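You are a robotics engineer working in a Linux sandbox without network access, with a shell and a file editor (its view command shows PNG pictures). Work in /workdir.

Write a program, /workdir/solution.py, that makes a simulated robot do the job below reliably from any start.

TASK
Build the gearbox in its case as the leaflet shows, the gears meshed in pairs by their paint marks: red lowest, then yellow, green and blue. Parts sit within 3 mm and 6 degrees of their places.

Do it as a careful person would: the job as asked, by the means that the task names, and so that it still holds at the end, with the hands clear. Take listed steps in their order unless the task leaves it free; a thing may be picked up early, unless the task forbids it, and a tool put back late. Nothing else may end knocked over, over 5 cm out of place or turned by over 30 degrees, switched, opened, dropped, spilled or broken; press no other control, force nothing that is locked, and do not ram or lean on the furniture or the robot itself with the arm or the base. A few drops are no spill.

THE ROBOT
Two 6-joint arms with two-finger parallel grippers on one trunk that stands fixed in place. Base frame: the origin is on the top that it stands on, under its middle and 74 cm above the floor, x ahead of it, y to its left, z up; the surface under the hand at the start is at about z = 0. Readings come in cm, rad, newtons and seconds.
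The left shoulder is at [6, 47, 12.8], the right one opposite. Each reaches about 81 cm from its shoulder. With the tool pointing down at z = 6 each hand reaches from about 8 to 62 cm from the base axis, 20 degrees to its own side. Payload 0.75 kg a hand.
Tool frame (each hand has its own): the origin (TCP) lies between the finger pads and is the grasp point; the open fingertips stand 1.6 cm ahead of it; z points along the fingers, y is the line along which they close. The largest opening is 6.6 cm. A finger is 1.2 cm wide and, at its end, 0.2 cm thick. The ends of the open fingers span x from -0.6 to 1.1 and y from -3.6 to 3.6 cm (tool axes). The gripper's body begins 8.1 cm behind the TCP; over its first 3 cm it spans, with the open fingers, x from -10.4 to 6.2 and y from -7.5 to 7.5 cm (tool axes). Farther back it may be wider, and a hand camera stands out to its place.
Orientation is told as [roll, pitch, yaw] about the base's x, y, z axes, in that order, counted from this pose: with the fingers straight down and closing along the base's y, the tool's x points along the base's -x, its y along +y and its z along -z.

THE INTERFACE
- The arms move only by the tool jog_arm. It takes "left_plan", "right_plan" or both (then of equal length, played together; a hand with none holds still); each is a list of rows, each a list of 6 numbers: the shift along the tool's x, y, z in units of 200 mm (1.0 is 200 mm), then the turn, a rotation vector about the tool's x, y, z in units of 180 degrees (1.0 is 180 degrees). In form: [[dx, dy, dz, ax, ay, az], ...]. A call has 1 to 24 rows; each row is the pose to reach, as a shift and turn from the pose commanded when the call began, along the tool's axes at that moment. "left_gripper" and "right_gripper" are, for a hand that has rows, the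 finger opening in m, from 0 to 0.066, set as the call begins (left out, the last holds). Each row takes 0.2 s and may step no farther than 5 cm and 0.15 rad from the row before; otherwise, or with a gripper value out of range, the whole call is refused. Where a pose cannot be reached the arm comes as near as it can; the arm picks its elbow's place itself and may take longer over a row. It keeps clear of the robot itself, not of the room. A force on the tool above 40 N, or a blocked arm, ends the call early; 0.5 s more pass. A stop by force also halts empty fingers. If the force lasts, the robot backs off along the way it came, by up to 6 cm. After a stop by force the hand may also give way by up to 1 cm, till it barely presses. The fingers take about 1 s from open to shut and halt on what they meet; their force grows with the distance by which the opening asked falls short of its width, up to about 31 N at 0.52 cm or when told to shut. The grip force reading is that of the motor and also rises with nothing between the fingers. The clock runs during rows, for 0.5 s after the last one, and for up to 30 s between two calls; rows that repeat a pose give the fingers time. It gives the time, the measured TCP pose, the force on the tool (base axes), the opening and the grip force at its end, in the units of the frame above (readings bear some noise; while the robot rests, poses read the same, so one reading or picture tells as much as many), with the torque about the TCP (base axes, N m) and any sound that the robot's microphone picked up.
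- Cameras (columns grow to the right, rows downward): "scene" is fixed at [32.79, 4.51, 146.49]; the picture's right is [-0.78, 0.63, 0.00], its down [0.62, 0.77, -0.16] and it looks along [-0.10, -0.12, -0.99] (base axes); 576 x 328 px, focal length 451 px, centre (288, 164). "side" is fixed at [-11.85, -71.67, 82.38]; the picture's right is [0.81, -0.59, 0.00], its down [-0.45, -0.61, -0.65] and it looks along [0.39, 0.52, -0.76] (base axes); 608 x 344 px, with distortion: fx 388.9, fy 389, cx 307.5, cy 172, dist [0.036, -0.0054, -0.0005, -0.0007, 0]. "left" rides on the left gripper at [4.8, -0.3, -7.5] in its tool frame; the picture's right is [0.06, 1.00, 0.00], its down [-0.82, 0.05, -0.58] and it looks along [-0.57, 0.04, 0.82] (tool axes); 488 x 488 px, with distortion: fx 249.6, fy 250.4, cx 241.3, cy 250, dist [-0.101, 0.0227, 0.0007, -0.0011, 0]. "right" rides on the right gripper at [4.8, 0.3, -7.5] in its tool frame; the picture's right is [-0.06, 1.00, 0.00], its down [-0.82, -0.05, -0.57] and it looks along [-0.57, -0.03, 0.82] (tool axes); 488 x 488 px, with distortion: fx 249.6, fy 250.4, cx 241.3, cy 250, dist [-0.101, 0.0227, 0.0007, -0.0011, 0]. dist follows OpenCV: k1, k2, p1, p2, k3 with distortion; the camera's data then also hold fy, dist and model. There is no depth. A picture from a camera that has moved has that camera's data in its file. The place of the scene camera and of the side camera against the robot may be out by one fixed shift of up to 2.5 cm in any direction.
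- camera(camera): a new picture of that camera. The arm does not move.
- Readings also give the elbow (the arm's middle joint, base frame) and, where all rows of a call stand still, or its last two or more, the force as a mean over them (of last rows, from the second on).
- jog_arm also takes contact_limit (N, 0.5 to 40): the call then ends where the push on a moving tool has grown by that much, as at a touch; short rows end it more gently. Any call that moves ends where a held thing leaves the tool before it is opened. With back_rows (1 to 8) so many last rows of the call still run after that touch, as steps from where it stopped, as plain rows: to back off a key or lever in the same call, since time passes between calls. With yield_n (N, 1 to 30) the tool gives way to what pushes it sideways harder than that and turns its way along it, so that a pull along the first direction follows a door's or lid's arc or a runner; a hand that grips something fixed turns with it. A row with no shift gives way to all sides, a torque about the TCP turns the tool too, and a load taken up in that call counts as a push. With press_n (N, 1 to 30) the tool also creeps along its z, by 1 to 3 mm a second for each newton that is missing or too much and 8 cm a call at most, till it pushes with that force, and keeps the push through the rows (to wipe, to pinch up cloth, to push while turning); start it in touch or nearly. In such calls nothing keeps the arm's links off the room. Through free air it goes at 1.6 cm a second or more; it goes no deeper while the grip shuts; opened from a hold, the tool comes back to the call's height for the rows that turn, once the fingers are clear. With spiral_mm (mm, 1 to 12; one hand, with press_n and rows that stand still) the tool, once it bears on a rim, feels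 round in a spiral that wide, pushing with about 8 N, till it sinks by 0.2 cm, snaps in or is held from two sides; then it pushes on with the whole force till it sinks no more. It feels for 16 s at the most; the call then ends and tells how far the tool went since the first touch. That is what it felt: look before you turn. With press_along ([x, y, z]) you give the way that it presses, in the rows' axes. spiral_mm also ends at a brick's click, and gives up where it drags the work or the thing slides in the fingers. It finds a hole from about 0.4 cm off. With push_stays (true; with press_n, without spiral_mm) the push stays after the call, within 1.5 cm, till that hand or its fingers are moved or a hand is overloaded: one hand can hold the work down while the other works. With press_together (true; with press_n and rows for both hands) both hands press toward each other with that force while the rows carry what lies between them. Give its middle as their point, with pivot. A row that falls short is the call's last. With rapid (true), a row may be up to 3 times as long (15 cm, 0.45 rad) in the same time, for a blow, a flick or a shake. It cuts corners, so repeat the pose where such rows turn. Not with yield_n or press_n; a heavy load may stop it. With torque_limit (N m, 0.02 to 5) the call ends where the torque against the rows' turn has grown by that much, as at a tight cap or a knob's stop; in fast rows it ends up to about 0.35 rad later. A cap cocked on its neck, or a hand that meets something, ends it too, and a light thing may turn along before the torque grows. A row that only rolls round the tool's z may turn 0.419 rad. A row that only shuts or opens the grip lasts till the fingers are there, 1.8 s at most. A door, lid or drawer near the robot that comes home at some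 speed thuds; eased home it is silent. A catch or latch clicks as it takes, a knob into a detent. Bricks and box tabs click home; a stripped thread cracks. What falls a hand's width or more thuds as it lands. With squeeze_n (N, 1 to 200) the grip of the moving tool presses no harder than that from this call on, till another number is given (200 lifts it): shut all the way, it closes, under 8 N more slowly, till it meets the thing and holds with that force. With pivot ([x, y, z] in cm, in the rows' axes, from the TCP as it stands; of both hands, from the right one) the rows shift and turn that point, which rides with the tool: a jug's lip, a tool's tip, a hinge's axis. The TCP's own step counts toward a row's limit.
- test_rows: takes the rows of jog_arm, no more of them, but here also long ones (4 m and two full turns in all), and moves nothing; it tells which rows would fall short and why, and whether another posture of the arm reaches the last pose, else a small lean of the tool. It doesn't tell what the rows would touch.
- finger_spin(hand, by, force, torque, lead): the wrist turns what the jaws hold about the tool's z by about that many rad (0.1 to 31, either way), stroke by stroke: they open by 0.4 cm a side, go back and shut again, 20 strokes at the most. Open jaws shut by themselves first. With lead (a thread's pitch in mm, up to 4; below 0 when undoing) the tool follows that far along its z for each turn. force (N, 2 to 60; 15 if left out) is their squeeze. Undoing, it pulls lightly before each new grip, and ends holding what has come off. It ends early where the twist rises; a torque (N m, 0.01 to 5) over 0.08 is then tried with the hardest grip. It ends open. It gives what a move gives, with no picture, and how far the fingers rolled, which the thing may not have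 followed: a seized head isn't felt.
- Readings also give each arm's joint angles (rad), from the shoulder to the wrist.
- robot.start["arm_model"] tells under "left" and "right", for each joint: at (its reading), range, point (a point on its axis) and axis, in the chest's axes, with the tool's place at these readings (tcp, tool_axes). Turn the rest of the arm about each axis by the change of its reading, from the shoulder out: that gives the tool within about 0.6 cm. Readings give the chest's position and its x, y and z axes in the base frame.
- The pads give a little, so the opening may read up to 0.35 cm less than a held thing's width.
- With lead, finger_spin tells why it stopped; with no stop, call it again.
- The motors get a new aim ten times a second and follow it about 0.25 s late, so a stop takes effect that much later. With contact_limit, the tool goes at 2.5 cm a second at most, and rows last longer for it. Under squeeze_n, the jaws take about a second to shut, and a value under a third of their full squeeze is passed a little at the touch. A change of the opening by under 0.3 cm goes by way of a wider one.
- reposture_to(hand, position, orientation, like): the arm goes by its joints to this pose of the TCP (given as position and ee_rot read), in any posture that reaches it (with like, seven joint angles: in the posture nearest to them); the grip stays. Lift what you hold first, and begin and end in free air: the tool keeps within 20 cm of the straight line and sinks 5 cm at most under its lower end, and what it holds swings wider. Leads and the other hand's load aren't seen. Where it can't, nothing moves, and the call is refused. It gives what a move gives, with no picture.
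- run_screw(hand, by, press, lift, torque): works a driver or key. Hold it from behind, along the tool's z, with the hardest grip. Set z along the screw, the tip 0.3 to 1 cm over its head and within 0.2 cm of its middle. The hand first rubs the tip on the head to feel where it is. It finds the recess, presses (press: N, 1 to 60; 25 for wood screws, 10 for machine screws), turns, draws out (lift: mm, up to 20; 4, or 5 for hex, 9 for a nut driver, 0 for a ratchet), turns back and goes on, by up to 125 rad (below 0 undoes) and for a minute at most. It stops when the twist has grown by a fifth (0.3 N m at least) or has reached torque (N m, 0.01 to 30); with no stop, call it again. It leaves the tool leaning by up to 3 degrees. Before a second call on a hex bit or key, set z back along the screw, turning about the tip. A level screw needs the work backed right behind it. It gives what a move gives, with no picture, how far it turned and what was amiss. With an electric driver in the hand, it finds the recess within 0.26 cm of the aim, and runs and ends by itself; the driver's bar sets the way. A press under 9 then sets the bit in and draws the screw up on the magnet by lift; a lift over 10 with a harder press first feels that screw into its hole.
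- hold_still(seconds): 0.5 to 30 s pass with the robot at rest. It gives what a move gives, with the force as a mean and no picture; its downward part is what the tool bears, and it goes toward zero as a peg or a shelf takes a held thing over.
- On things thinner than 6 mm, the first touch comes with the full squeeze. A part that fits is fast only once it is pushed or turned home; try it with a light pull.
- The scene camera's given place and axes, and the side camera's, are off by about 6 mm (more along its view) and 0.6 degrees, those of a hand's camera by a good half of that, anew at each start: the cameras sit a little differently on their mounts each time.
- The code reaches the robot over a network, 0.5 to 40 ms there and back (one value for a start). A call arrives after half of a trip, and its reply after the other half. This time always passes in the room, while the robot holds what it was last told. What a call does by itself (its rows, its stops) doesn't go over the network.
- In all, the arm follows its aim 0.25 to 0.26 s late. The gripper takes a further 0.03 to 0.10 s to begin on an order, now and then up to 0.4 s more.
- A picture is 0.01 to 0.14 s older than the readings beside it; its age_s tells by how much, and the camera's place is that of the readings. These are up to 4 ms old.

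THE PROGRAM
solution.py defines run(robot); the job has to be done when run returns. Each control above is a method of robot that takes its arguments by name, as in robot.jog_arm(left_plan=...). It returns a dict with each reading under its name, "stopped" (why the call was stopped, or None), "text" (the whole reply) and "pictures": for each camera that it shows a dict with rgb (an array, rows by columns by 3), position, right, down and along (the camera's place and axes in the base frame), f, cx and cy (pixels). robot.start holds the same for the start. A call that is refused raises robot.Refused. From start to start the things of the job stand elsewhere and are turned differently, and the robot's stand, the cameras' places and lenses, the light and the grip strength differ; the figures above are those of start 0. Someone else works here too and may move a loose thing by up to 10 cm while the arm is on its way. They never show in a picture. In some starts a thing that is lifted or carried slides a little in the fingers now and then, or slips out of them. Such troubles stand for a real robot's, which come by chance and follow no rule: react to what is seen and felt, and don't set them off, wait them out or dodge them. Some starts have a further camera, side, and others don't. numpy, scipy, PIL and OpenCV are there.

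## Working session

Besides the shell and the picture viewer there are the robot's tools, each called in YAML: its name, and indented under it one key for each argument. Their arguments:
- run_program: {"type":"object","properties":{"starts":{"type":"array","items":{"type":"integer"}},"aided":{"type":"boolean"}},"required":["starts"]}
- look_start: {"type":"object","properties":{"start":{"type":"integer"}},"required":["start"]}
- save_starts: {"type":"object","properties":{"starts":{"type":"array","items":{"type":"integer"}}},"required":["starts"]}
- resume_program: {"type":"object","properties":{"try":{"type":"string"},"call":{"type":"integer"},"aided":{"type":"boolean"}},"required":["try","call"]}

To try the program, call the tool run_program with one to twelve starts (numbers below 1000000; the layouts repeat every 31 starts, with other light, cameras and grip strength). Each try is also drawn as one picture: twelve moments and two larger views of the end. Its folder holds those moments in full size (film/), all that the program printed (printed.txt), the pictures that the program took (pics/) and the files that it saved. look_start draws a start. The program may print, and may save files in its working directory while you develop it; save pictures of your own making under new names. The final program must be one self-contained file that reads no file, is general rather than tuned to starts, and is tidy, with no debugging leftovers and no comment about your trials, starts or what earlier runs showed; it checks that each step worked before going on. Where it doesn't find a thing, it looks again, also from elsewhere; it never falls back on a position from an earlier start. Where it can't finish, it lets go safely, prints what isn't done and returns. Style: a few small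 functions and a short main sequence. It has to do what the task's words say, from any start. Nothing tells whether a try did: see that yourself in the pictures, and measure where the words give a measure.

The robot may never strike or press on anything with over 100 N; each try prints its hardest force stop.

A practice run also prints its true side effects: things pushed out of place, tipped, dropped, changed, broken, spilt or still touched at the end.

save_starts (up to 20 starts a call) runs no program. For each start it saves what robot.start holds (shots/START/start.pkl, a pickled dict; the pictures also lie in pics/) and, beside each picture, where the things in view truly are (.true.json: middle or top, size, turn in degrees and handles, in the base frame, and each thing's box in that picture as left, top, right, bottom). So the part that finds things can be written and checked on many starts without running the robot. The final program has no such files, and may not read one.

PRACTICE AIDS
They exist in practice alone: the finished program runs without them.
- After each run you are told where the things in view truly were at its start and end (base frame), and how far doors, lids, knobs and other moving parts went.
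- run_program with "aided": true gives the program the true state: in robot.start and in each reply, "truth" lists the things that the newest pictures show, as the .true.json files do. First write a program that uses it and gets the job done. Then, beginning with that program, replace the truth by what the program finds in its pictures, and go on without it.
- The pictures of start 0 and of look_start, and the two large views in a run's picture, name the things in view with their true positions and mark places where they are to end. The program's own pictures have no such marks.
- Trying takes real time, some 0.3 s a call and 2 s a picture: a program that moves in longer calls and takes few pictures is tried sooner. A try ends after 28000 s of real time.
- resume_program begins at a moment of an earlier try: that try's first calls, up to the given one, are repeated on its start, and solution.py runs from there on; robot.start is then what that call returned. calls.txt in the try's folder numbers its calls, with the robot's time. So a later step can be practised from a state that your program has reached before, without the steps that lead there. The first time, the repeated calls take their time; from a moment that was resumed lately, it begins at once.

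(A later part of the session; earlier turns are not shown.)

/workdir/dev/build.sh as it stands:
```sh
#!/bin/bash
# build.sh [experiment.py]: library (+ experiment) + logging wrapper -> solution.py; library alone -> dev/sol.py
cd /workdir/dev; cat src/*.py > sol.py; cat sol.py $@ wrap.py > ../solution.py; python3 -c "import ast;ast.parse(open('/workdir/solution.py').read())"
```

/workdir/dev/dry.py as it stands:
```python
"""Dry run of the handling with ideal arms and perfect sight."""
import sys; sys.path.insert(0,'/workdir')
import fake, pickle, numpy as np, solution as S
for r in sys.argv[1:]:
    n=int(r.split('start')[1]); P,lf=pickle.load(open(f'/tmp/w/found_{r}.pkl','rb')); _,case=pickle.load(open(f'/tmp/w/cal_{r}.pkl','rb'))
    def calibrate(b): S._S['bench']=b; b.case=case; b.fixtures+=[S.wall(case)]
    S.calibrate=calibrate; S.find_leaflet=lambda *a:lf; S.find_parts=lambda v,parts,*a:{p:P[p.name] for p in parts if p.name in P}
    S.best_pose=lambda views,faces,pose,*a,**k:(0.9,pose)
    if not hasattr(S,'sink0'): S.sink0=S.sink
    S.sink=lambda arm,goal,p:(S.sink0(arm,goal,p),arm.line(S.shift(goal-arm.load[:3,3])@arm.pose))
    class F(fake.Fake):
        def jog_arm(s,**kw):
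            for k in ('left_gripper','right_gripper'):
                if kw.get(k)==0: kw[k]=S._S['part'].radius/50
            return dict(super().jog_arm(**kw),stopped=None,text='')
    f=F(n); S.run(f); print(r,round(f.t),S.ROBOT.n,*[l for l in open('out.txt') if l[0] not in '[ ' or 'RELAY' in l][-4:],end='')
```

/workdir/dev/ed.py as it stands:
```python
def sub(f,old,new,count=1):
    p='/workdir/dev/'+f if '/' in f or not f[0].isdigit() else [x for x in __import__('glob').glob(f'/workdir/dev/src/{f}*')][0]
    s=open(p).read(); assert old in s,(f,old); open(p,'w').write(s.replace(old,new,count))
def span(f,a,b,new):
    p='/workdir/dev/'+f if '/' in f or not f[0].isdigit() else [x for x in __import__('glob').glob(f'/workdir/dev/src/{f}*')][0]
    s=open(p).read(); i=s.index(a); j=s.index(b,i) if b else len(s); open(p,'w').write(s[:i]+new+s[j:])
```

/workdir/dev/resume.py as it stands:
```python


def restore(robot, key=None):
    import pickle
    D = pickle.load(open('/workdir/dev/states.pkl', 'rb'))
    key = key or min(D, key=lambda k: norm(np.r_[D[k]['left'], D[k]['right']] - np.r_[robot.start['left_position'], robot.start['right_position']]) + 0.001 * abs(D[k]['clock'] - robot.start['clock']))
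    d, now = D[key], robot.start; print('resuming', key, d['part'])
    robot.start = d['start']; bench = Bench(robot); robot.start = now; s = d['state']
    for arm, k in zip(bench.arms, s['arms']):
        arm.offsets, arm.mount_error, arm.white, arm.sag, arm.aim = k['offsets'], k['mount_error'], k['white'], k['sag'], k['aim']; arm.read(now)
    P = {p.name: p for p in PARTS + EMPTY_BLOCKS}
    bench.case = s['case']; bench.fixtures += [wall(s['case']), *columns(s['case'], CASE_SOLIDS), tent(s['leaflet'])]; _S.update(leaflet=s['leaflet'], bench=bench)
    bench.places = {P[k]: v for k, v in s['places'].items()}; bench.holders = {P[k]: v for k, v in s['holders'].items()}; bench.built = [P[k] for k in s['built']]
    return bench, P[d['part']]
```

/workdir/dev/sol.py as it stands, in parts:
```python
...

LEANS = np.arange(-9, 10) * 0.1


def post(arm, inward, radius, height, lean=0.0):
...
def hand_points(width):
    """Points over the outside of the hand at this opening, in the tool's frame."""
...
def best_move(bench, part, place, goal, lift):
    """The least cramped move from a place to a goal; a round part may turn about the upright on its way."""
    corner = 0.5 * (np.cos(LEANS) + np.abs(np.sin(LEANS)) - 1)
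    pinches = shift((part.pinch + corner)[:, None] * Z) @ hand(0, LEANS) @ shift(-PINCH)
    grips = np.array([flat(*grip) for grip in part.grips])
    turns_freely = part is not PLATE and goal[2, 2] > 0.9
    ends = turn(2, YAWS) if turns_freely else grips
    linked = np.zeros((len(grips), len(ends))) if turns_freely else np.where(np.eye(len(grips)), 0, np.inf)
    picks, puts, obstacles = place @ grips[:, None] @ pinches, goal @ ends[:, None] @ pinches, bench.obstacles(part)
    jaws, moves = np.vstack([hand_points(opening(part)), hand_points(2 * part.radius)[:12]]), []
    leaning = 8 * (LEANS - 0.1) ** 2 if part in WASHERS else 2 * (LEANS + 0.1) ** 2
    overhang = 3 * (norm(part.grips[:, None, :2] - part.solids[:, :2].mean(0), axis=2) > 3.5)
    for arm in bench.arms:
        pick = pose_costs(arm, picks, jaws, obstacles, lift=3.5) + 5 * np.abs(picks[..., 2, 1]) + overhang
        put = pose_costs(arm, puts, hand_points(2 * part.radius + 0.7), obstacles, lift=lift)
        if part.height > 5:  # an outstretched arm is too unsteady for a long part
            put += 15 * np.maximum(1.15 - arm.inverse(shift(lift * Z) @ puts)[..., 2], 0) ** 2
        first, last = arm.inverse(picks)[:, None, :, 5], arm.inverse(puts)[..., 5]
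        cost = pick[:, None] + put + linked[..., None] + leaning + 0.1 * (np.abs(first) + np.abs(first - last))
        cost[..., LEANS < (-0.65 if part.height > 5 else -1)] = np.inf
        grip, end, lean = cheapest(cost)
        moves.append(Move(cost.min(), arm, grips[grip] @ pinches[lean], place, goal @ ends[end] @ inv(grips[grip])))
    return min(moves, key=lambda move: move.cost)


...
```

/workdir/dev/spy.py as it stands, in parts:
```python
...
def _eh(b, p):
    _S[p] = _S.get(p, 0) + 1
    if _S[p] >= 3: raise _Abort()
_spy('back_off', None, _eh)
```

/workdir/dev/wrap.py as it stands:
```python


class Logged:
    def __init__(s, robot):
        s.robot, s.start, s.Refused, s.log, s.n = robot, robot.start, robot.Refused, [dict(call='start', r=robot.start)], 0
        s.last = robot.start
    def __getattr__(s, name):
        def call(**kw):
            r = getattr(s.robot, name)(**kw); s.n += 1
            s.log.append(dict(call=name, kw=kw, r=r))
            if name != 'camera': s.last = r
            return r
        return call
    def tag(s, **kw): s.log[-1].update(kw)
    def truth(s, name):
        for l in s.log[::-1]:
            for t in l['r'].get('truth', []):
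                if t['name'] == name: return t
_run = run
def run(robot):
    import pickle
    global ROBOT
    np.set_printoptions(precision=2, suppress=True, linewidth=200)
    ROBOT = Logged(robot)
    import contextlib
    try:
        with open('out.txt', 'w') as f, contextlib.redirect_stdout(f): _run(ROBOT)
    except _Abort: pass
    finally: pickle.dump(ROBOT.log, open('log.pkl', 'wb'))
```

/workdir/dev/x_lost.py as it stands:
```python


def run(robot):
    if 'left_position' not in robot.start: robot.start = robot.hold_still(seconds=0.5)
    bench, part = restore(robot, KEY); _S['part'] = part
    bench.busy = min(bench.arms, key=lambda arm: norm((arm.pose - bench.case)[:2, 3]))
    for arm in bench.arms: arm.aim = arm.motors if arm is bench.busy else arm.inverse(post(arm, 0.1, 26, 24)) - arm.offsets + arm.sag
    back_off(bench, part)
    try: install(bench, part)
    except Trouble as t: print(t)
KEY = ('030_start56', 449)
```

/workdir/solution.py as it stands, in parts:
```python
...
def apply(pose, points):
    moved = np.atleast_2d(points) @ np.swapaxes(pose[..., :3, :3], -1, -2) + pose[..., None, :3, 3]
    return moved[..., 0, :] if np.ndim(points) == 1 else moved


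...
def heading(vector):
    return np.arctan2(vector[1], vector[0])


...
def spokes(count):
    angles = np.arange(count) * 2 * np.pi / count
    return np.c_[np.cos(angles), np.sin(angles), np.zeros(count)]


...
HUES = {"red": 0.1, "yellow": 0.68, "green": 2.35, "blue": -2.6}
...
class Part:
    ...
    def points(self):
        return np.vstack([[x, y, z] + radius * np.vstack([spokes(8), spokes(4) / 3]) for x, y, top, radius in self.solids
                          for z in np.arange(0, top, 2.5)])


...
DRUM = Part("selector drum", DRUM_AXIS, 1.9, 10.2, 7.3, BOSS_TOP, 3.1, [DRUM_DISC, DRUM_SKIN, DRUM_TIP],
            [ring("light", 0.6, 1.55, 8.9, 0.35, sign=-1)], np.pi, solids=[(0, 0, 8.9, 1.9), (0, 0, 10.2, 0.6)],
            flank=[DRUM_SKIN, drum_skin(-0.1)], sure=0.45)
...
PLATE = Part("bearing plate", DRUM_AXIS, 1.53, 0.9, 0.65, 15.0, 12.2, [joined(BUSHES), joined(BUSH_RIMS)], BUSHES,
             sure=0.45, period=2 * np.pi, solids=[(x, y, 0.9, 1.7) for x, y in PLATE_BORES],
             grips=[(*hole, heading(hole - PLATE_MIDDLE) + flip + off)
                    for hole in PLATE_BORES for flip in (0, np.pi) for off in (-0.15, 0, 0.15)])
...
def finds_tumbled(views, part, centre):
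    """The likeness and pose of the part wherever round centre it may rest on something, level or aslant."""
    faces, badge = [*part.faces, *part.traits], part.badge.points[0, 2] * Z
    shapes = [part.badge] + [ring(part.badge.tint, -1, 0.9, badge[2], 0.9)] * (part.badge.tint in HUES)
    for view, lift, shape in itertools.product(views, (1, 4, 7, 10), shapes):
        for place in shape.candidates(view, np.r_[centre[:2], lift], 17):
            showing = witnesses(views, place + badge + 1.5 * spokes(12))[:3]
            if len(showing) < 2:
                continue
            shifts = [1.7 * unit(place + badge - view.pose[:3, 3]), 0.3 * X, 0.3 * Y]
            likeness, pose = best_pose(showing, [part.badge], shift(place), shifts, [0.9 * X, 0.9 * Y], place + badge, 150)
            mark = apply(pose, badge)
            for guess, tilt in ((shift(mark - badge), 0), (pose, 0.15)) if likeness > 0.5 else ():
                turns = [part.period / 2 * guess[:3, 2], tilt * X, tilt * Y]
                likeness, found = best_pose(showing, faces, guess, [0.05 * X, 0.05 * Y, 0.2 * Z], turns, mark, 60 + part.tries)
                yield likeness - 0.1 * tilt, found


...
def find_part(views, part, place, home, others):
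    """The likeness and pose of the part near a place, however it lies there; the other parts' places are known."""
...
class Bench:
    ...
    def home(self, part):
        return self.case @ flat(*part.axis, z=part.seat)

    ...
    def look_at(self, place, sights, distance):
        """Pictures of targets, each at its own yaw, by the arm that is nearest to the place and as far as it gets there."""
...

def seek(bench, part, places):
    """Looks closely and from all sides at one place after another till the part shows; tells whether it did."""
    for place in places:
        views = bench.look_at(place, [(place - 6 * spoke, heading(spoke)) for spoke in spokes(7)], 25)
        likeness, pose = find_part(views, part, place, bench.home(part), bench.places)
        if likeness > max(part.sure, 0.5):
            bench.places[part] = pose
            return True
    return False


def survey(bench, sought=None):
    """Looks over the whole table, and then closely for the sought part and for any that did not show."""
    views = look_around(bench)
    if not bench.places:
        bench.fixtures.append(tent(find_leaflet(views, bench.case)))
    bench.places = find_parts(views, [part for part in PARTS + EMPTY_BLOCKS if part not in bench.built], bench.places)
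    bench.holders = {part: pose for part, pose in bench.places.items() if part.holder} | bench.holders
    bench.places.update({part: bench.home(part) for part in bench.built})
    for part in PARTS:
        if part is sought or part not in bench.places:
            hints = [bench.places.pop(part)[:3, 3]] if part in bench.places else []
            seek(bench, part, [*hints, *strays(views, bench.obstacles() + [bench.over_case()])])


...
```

View /workdir/pics/a.png

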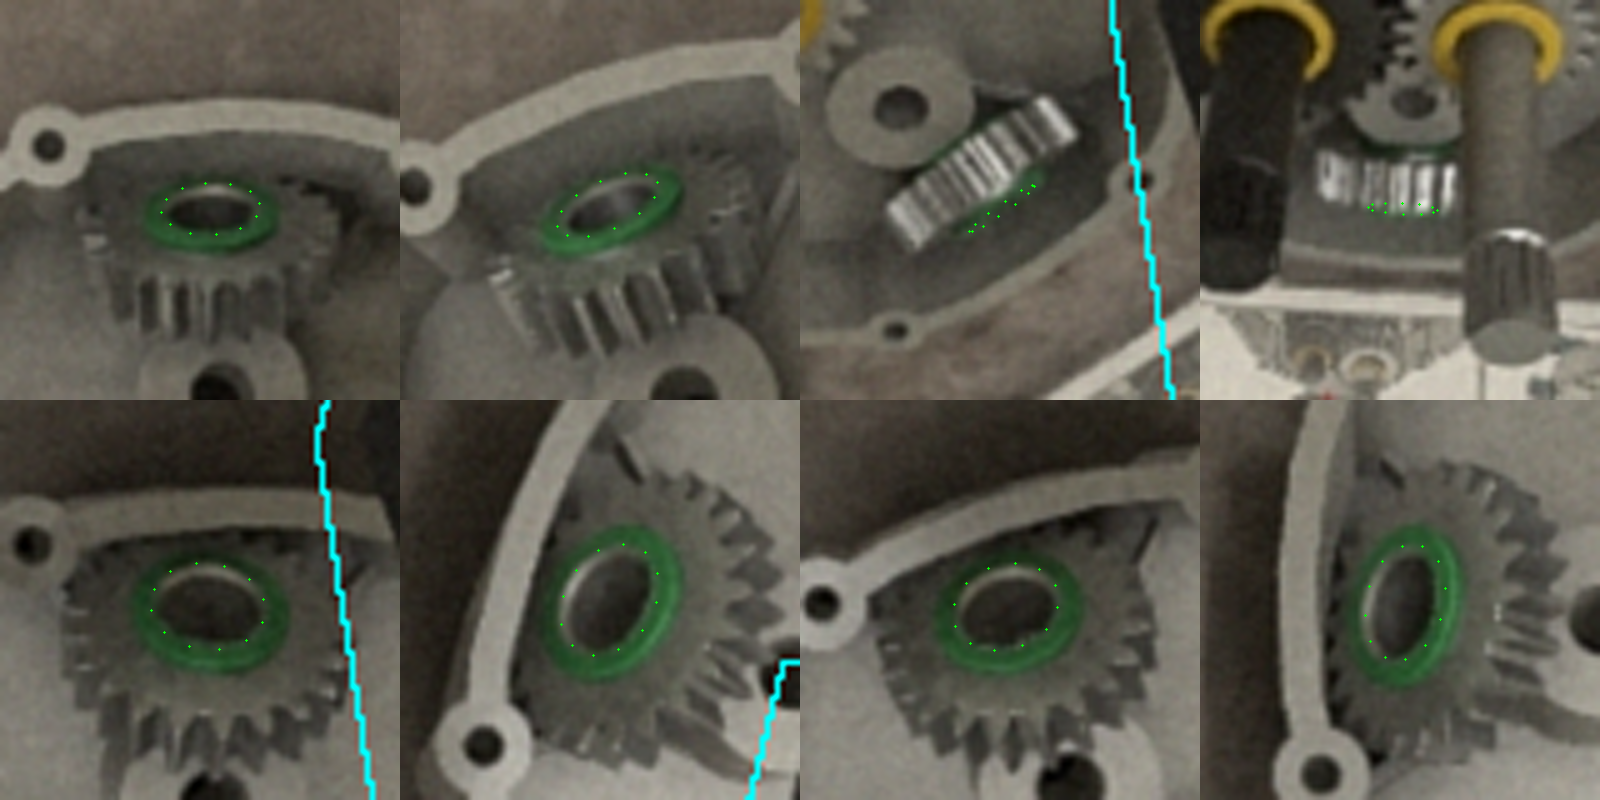

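```bash
cd /workdir/dev; cat > /tmp/e5.py <<'E'
from ed import *
sub('50','if likeness > 0.5 else ():','if likeness > part.sure else ():')
sub('50','(part.badge.tint in HUES)','(part not in (DRUM, PLATE))')
span('70','def seek(','def survey','''def seek(bench, part, places):
    """Looks from all sides at one place after another, and again at a doubtful find; tells whether the part showed."""
    for place in places:
        for caution in (0.12, 0):
            views = bench.look_at(place, [(place - 6 * spoke, heading(spoke)) for spoke in spokes(7)], 25)
            likeness, pose = find_part(views, part, place, bench.home(part), bench.places)
            if likeness > part.sure + caution:
                bench.places[part] = pose
                return True
            if likeness < part.sure - 0.15:
                break
            place = apply(pose, part.points()).mean(0)
    return False


''')
E
PYTHONPATH=$PYTHONPATH:. python3 /tmp/e5.py; ./build.sh spy.py resume.py x_lost.py; sed -i 's/if _S\[p\] >= 3: raise/if _S[p] >= 5: raise/' ../solution.py
```

```text
(no output)
```

resume_program:
  try: "030_start56"
  call: 468
  aided: true

```text
start 56: the program ran to its end; ended at 979 s after 141 calls; force stops 0; side effects: none; picture: runs/032_start56/film.png
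truly, at the start (base frame, cm): small ball bearing middle [17.1, 4.5, 0.6], turned 126.0 degrees; input shaft middle [54.1, 16.1, 7.0], turned -65.0 degrees; red marked input gear middle [39.9, 16.2, 0.9], turned 117.0 degrees; yellow marked input gear middle [31.8, 9.8, 0.9], turned 178.0 degrees; green marked input gear middle [40.4, 24.3, 0.9], turned -104.0 degrees; blue marked input gear middle [32.8, 26.8, 0.9], turned -174.0 degrees; small shaft washer middle [29.3, 38.8, 1.5], turned -87.0 degrees; large ball bearing middle [51.2, -48.0, 0.6], turned 88.0 degrees; output shaft middle [50.9, -12.8, 6.4], turned -101.0 degrees; red marked output gear middle [40.8, -26.6, 0.9], turned 90.0 degrees; yellow marked output gear middle [52.6, -34.6, 0.9], turned 45.0 degrees; green marked output gear middle [22.9, -3.9, 0.9], turned -127.0 degrees; blue marked output gear middle [40.6, -16.5, 0.9], turned -77.0 degrees; large shaft washer middle [28.8, -27.4, 1.5], turned -52.0 degrees; selector drum middle [40.2, 46.4, 5.1], turned 167.0 degrees; bearing plate middle [15.0, -13.6, 0.5], turned 81.0 degrees
truly, at the end (base frame, cm): small ball bearing middle [42.0, 2.2, 4.7], turned 139.0 degrees; input shaft middle [42.0, 2.2, 8.4], turned -91.0 degrees; red marked input gear middle [42.0, 2.2, 6.1], turned 52.0 degrees; yellow marked input gear middle [41.9, 2.2, 7.8], turned 110.0 degrees; green marked input gear middle [41.9, 2.2, 9.5], turned -107.0 degrees; blue marked input gear middle [32.8, 26.8, 0.9], turned -174.0 degrees; small shaft washer middle [29.3, 38.8, 1.5], turned -87.0 degrees; output shaft middle [42.0, -2.3, 7.8], turned -94.0 degrees; red marked output gear middle [42.0, -2.2, 6.1], turned 117.0 degrees; yellow marked output gear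 middle [42.0, -2.3, 7.8], turned 90.0 degrees; green marked output gear middle [22.9, -3.9, 0.9], turned -127.0 degrees; blue marked output gear middle [40.6, -16.5, 0.9], turned -77.0 degrees; large shaft washer middle [28.8, -27.4, 1.5], turned -52.0 degrees; selector drum middle [40.2, 46.4, 5.1], turned 167.0 degrees; bearing plate middle [15.0, -13.6, 0.5], turned 81.0 degrees; shaft block middle [50.7, -13.0, 1.5], turned -100.0 degrees
```

```bash
cd /workdir/dev; cut -c1-160 ../runs/032_start56/out.txt | sed 's/  */ /g' | head -60
```

```text
resuming ('030_start56', 449) green marked input gear
[2 724s] ===== green marked input gear T[40.1, 7.0, 3.8] tilt 161 z[2.0, 5.7]
[23 751s] find gig at [41.97 2.56 0. ] 7 0.77 [40.3 7.21 3.08] [-0.31 -0.06 0.95] T[40.1, 7.0, 3.8] tilt 161 z[2.0, 5.7]
[23 751s] plan right lean -0.4 roll -0.6 cost 12.7 home
 see hover 0.0 [-0.02 -0. -0.05] 
The green marked input gear: it is no longer where it was.
[52 819s] find gig at [38.04 4.91 0. ] 7 0.82 [40.35 7.16 3.24] [-0.36 -0.04 0.93] T[40.1, 7.0, 3.8] tilt 161 z[2.0, 5.7]
[52 819s] plan left lean 0.1 roll -0.2 cost 7.7 RELAY
 see hover 0.98 [-0.08 0. 0.02] 
[59 852s] settle 2 [ 0.08 -0.09 -0.33] T[40.1, 7.0, 3.8] tilt 161 z[2.0, 5.7]
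 see hover 0.98 [ 0.05 0.02 -0.1 ] 
[65 860s] settle 4 [ 0.04 -0.04 0.71] T[40.1, 7.0, 3.8] tilt 161 z[2.0, 5.7]
 see hover 0.98 [ 0.06 0.02 -0.06] 
[71 867s] settle 4 [ 0.04 -0.05 0.78] T[40.1, 7.0, 3.8] tilt 161 z[2.0, 5.7]
 see hover 0.98 [-0.03 -0. 0. ] 
[77 875s] settle 4 [ 0.07 -0.05 0.77] T[40.1, 7.0, 3.8] tilt 161 z[2.0, 5.7]
[78 876s] closed 2.4 T[40.2, 7.2, 3.9] tilt 160 z[2.0, 5.7]
The green marked input gear: it is not in the fingers as it should be.
[80 879s] closed 2.4 T[39.8, 7.5, 6.7] tilt 161 z[4.8, 8.6]
The green marked input gear: the left arm was stopped (stopped in row 8 (left hand): the held thing left the tool; the commanded pose is now the measured one).
[105 912s] find gig at [29.04 7.8 0. ] 7 0.73 [30.56 -7.01 -0.04] [0. 0. 1.] T[30.5, -7.1, 0.9] tilt 0 z[0.0, 1.7]
[105 912s] plan left lean -0.4 roll 0.9 cost 1.5 home
 see hover 0.95 [-0.06 0.01 -0.15] 
[111 930s] settle 2 [ 0. 0.06 -0.31] T[30.5, -7.0, 0.9] tilt 0 z[0.0, 1.7]
 see hover 0.85 [0. 0.06 0.01] 
[114 933s] settle 1 [-0.01 -0.07 0.11] T[30.5, -7.0, 0.9] tilt 0 z[0.0, 1.7]
 see hover 0.81 [ 0.03 0. -0.02] 
[116 934s] closed 4.66 T[30.5, -7.0, 0.9] tilt 0 z[0.0, 1.7]
 see hover 0.83 [0. 0.06 0.02] 
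 see hover 0.83 [0.02 0.06 0.01] [ 0. -0.01 -0. ]
 see hover 0.83 [0.03 0.06 0. ] [ 0.01 -0.01 -0. ]
 see fit 0.96 [-0.03 -0.01 0. ] 
 see fit 0.96 [-0.03 -0.01 -0. ] [ 0.02 -0. 0. ]
 see fit 0.96 [-0.03 -0.01 0. ] [ 0.02 -0. 0. ]
[124 948s] settle 2 [0.01 0. 0.06] T[41.9, 2.3, 17.0] tilt 1 z[16.1, 17.9]
[138 976s] sink [7.12 6.72 6.58 6.41 6.35 4.89 4.06 3.25 2.45 1.42 0.54 0.04 0. ] T[41.9, 2.2, 9.5] tilt 1 z[8.6, 10.4]
 see fit 0.67 [ 0.1 -0.03 0. ] 
[141 979s] DONE gig T[41.9, 2.2, 9.5] tilt 0 z[8.6, 10.3]
```

```bash
cd /workdir/dev; cat > /tmp/e6.py <<'E'
from ed import *
sub('70','hand_points(2 * part.radius)[:12]]), []','hand_points(2 * part.radius)[:12], LINE_OF_SIGHT]), []')
sub('60','''LEANS = np.arange(-9, 10) * 0.1
''','''LEANS = np.arange(-9, 10) * 0.1
LINE_OF_SIGHT = np.linspace([1.3, 0, -1], [4.8, 0, -7.5], 6)
''')
E
PYTHONPATH=$PYTHONPATH:. python3 /tmp/e6.py; sed -i 's/if _S\[p\] >= 3: raise/if _S[p] >= 4: raise/' spy.py; ./build.sh spy.py; rm -rf /tmp/src_033; cp -r src /tmp/src_033; cd /tmp/w; PYTHONPATH=$PYTHONPATH:/workdir/dev timeout 500 python3 /workdir/dev/dry.py 013_start8 2>&1 | tail -5 | cut -c1-200; df -h /workdir | tail -1
```

```text
013_start8 886 610 The gearbox is built.
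/dev/vda        252G   23G   59G  28% /
```

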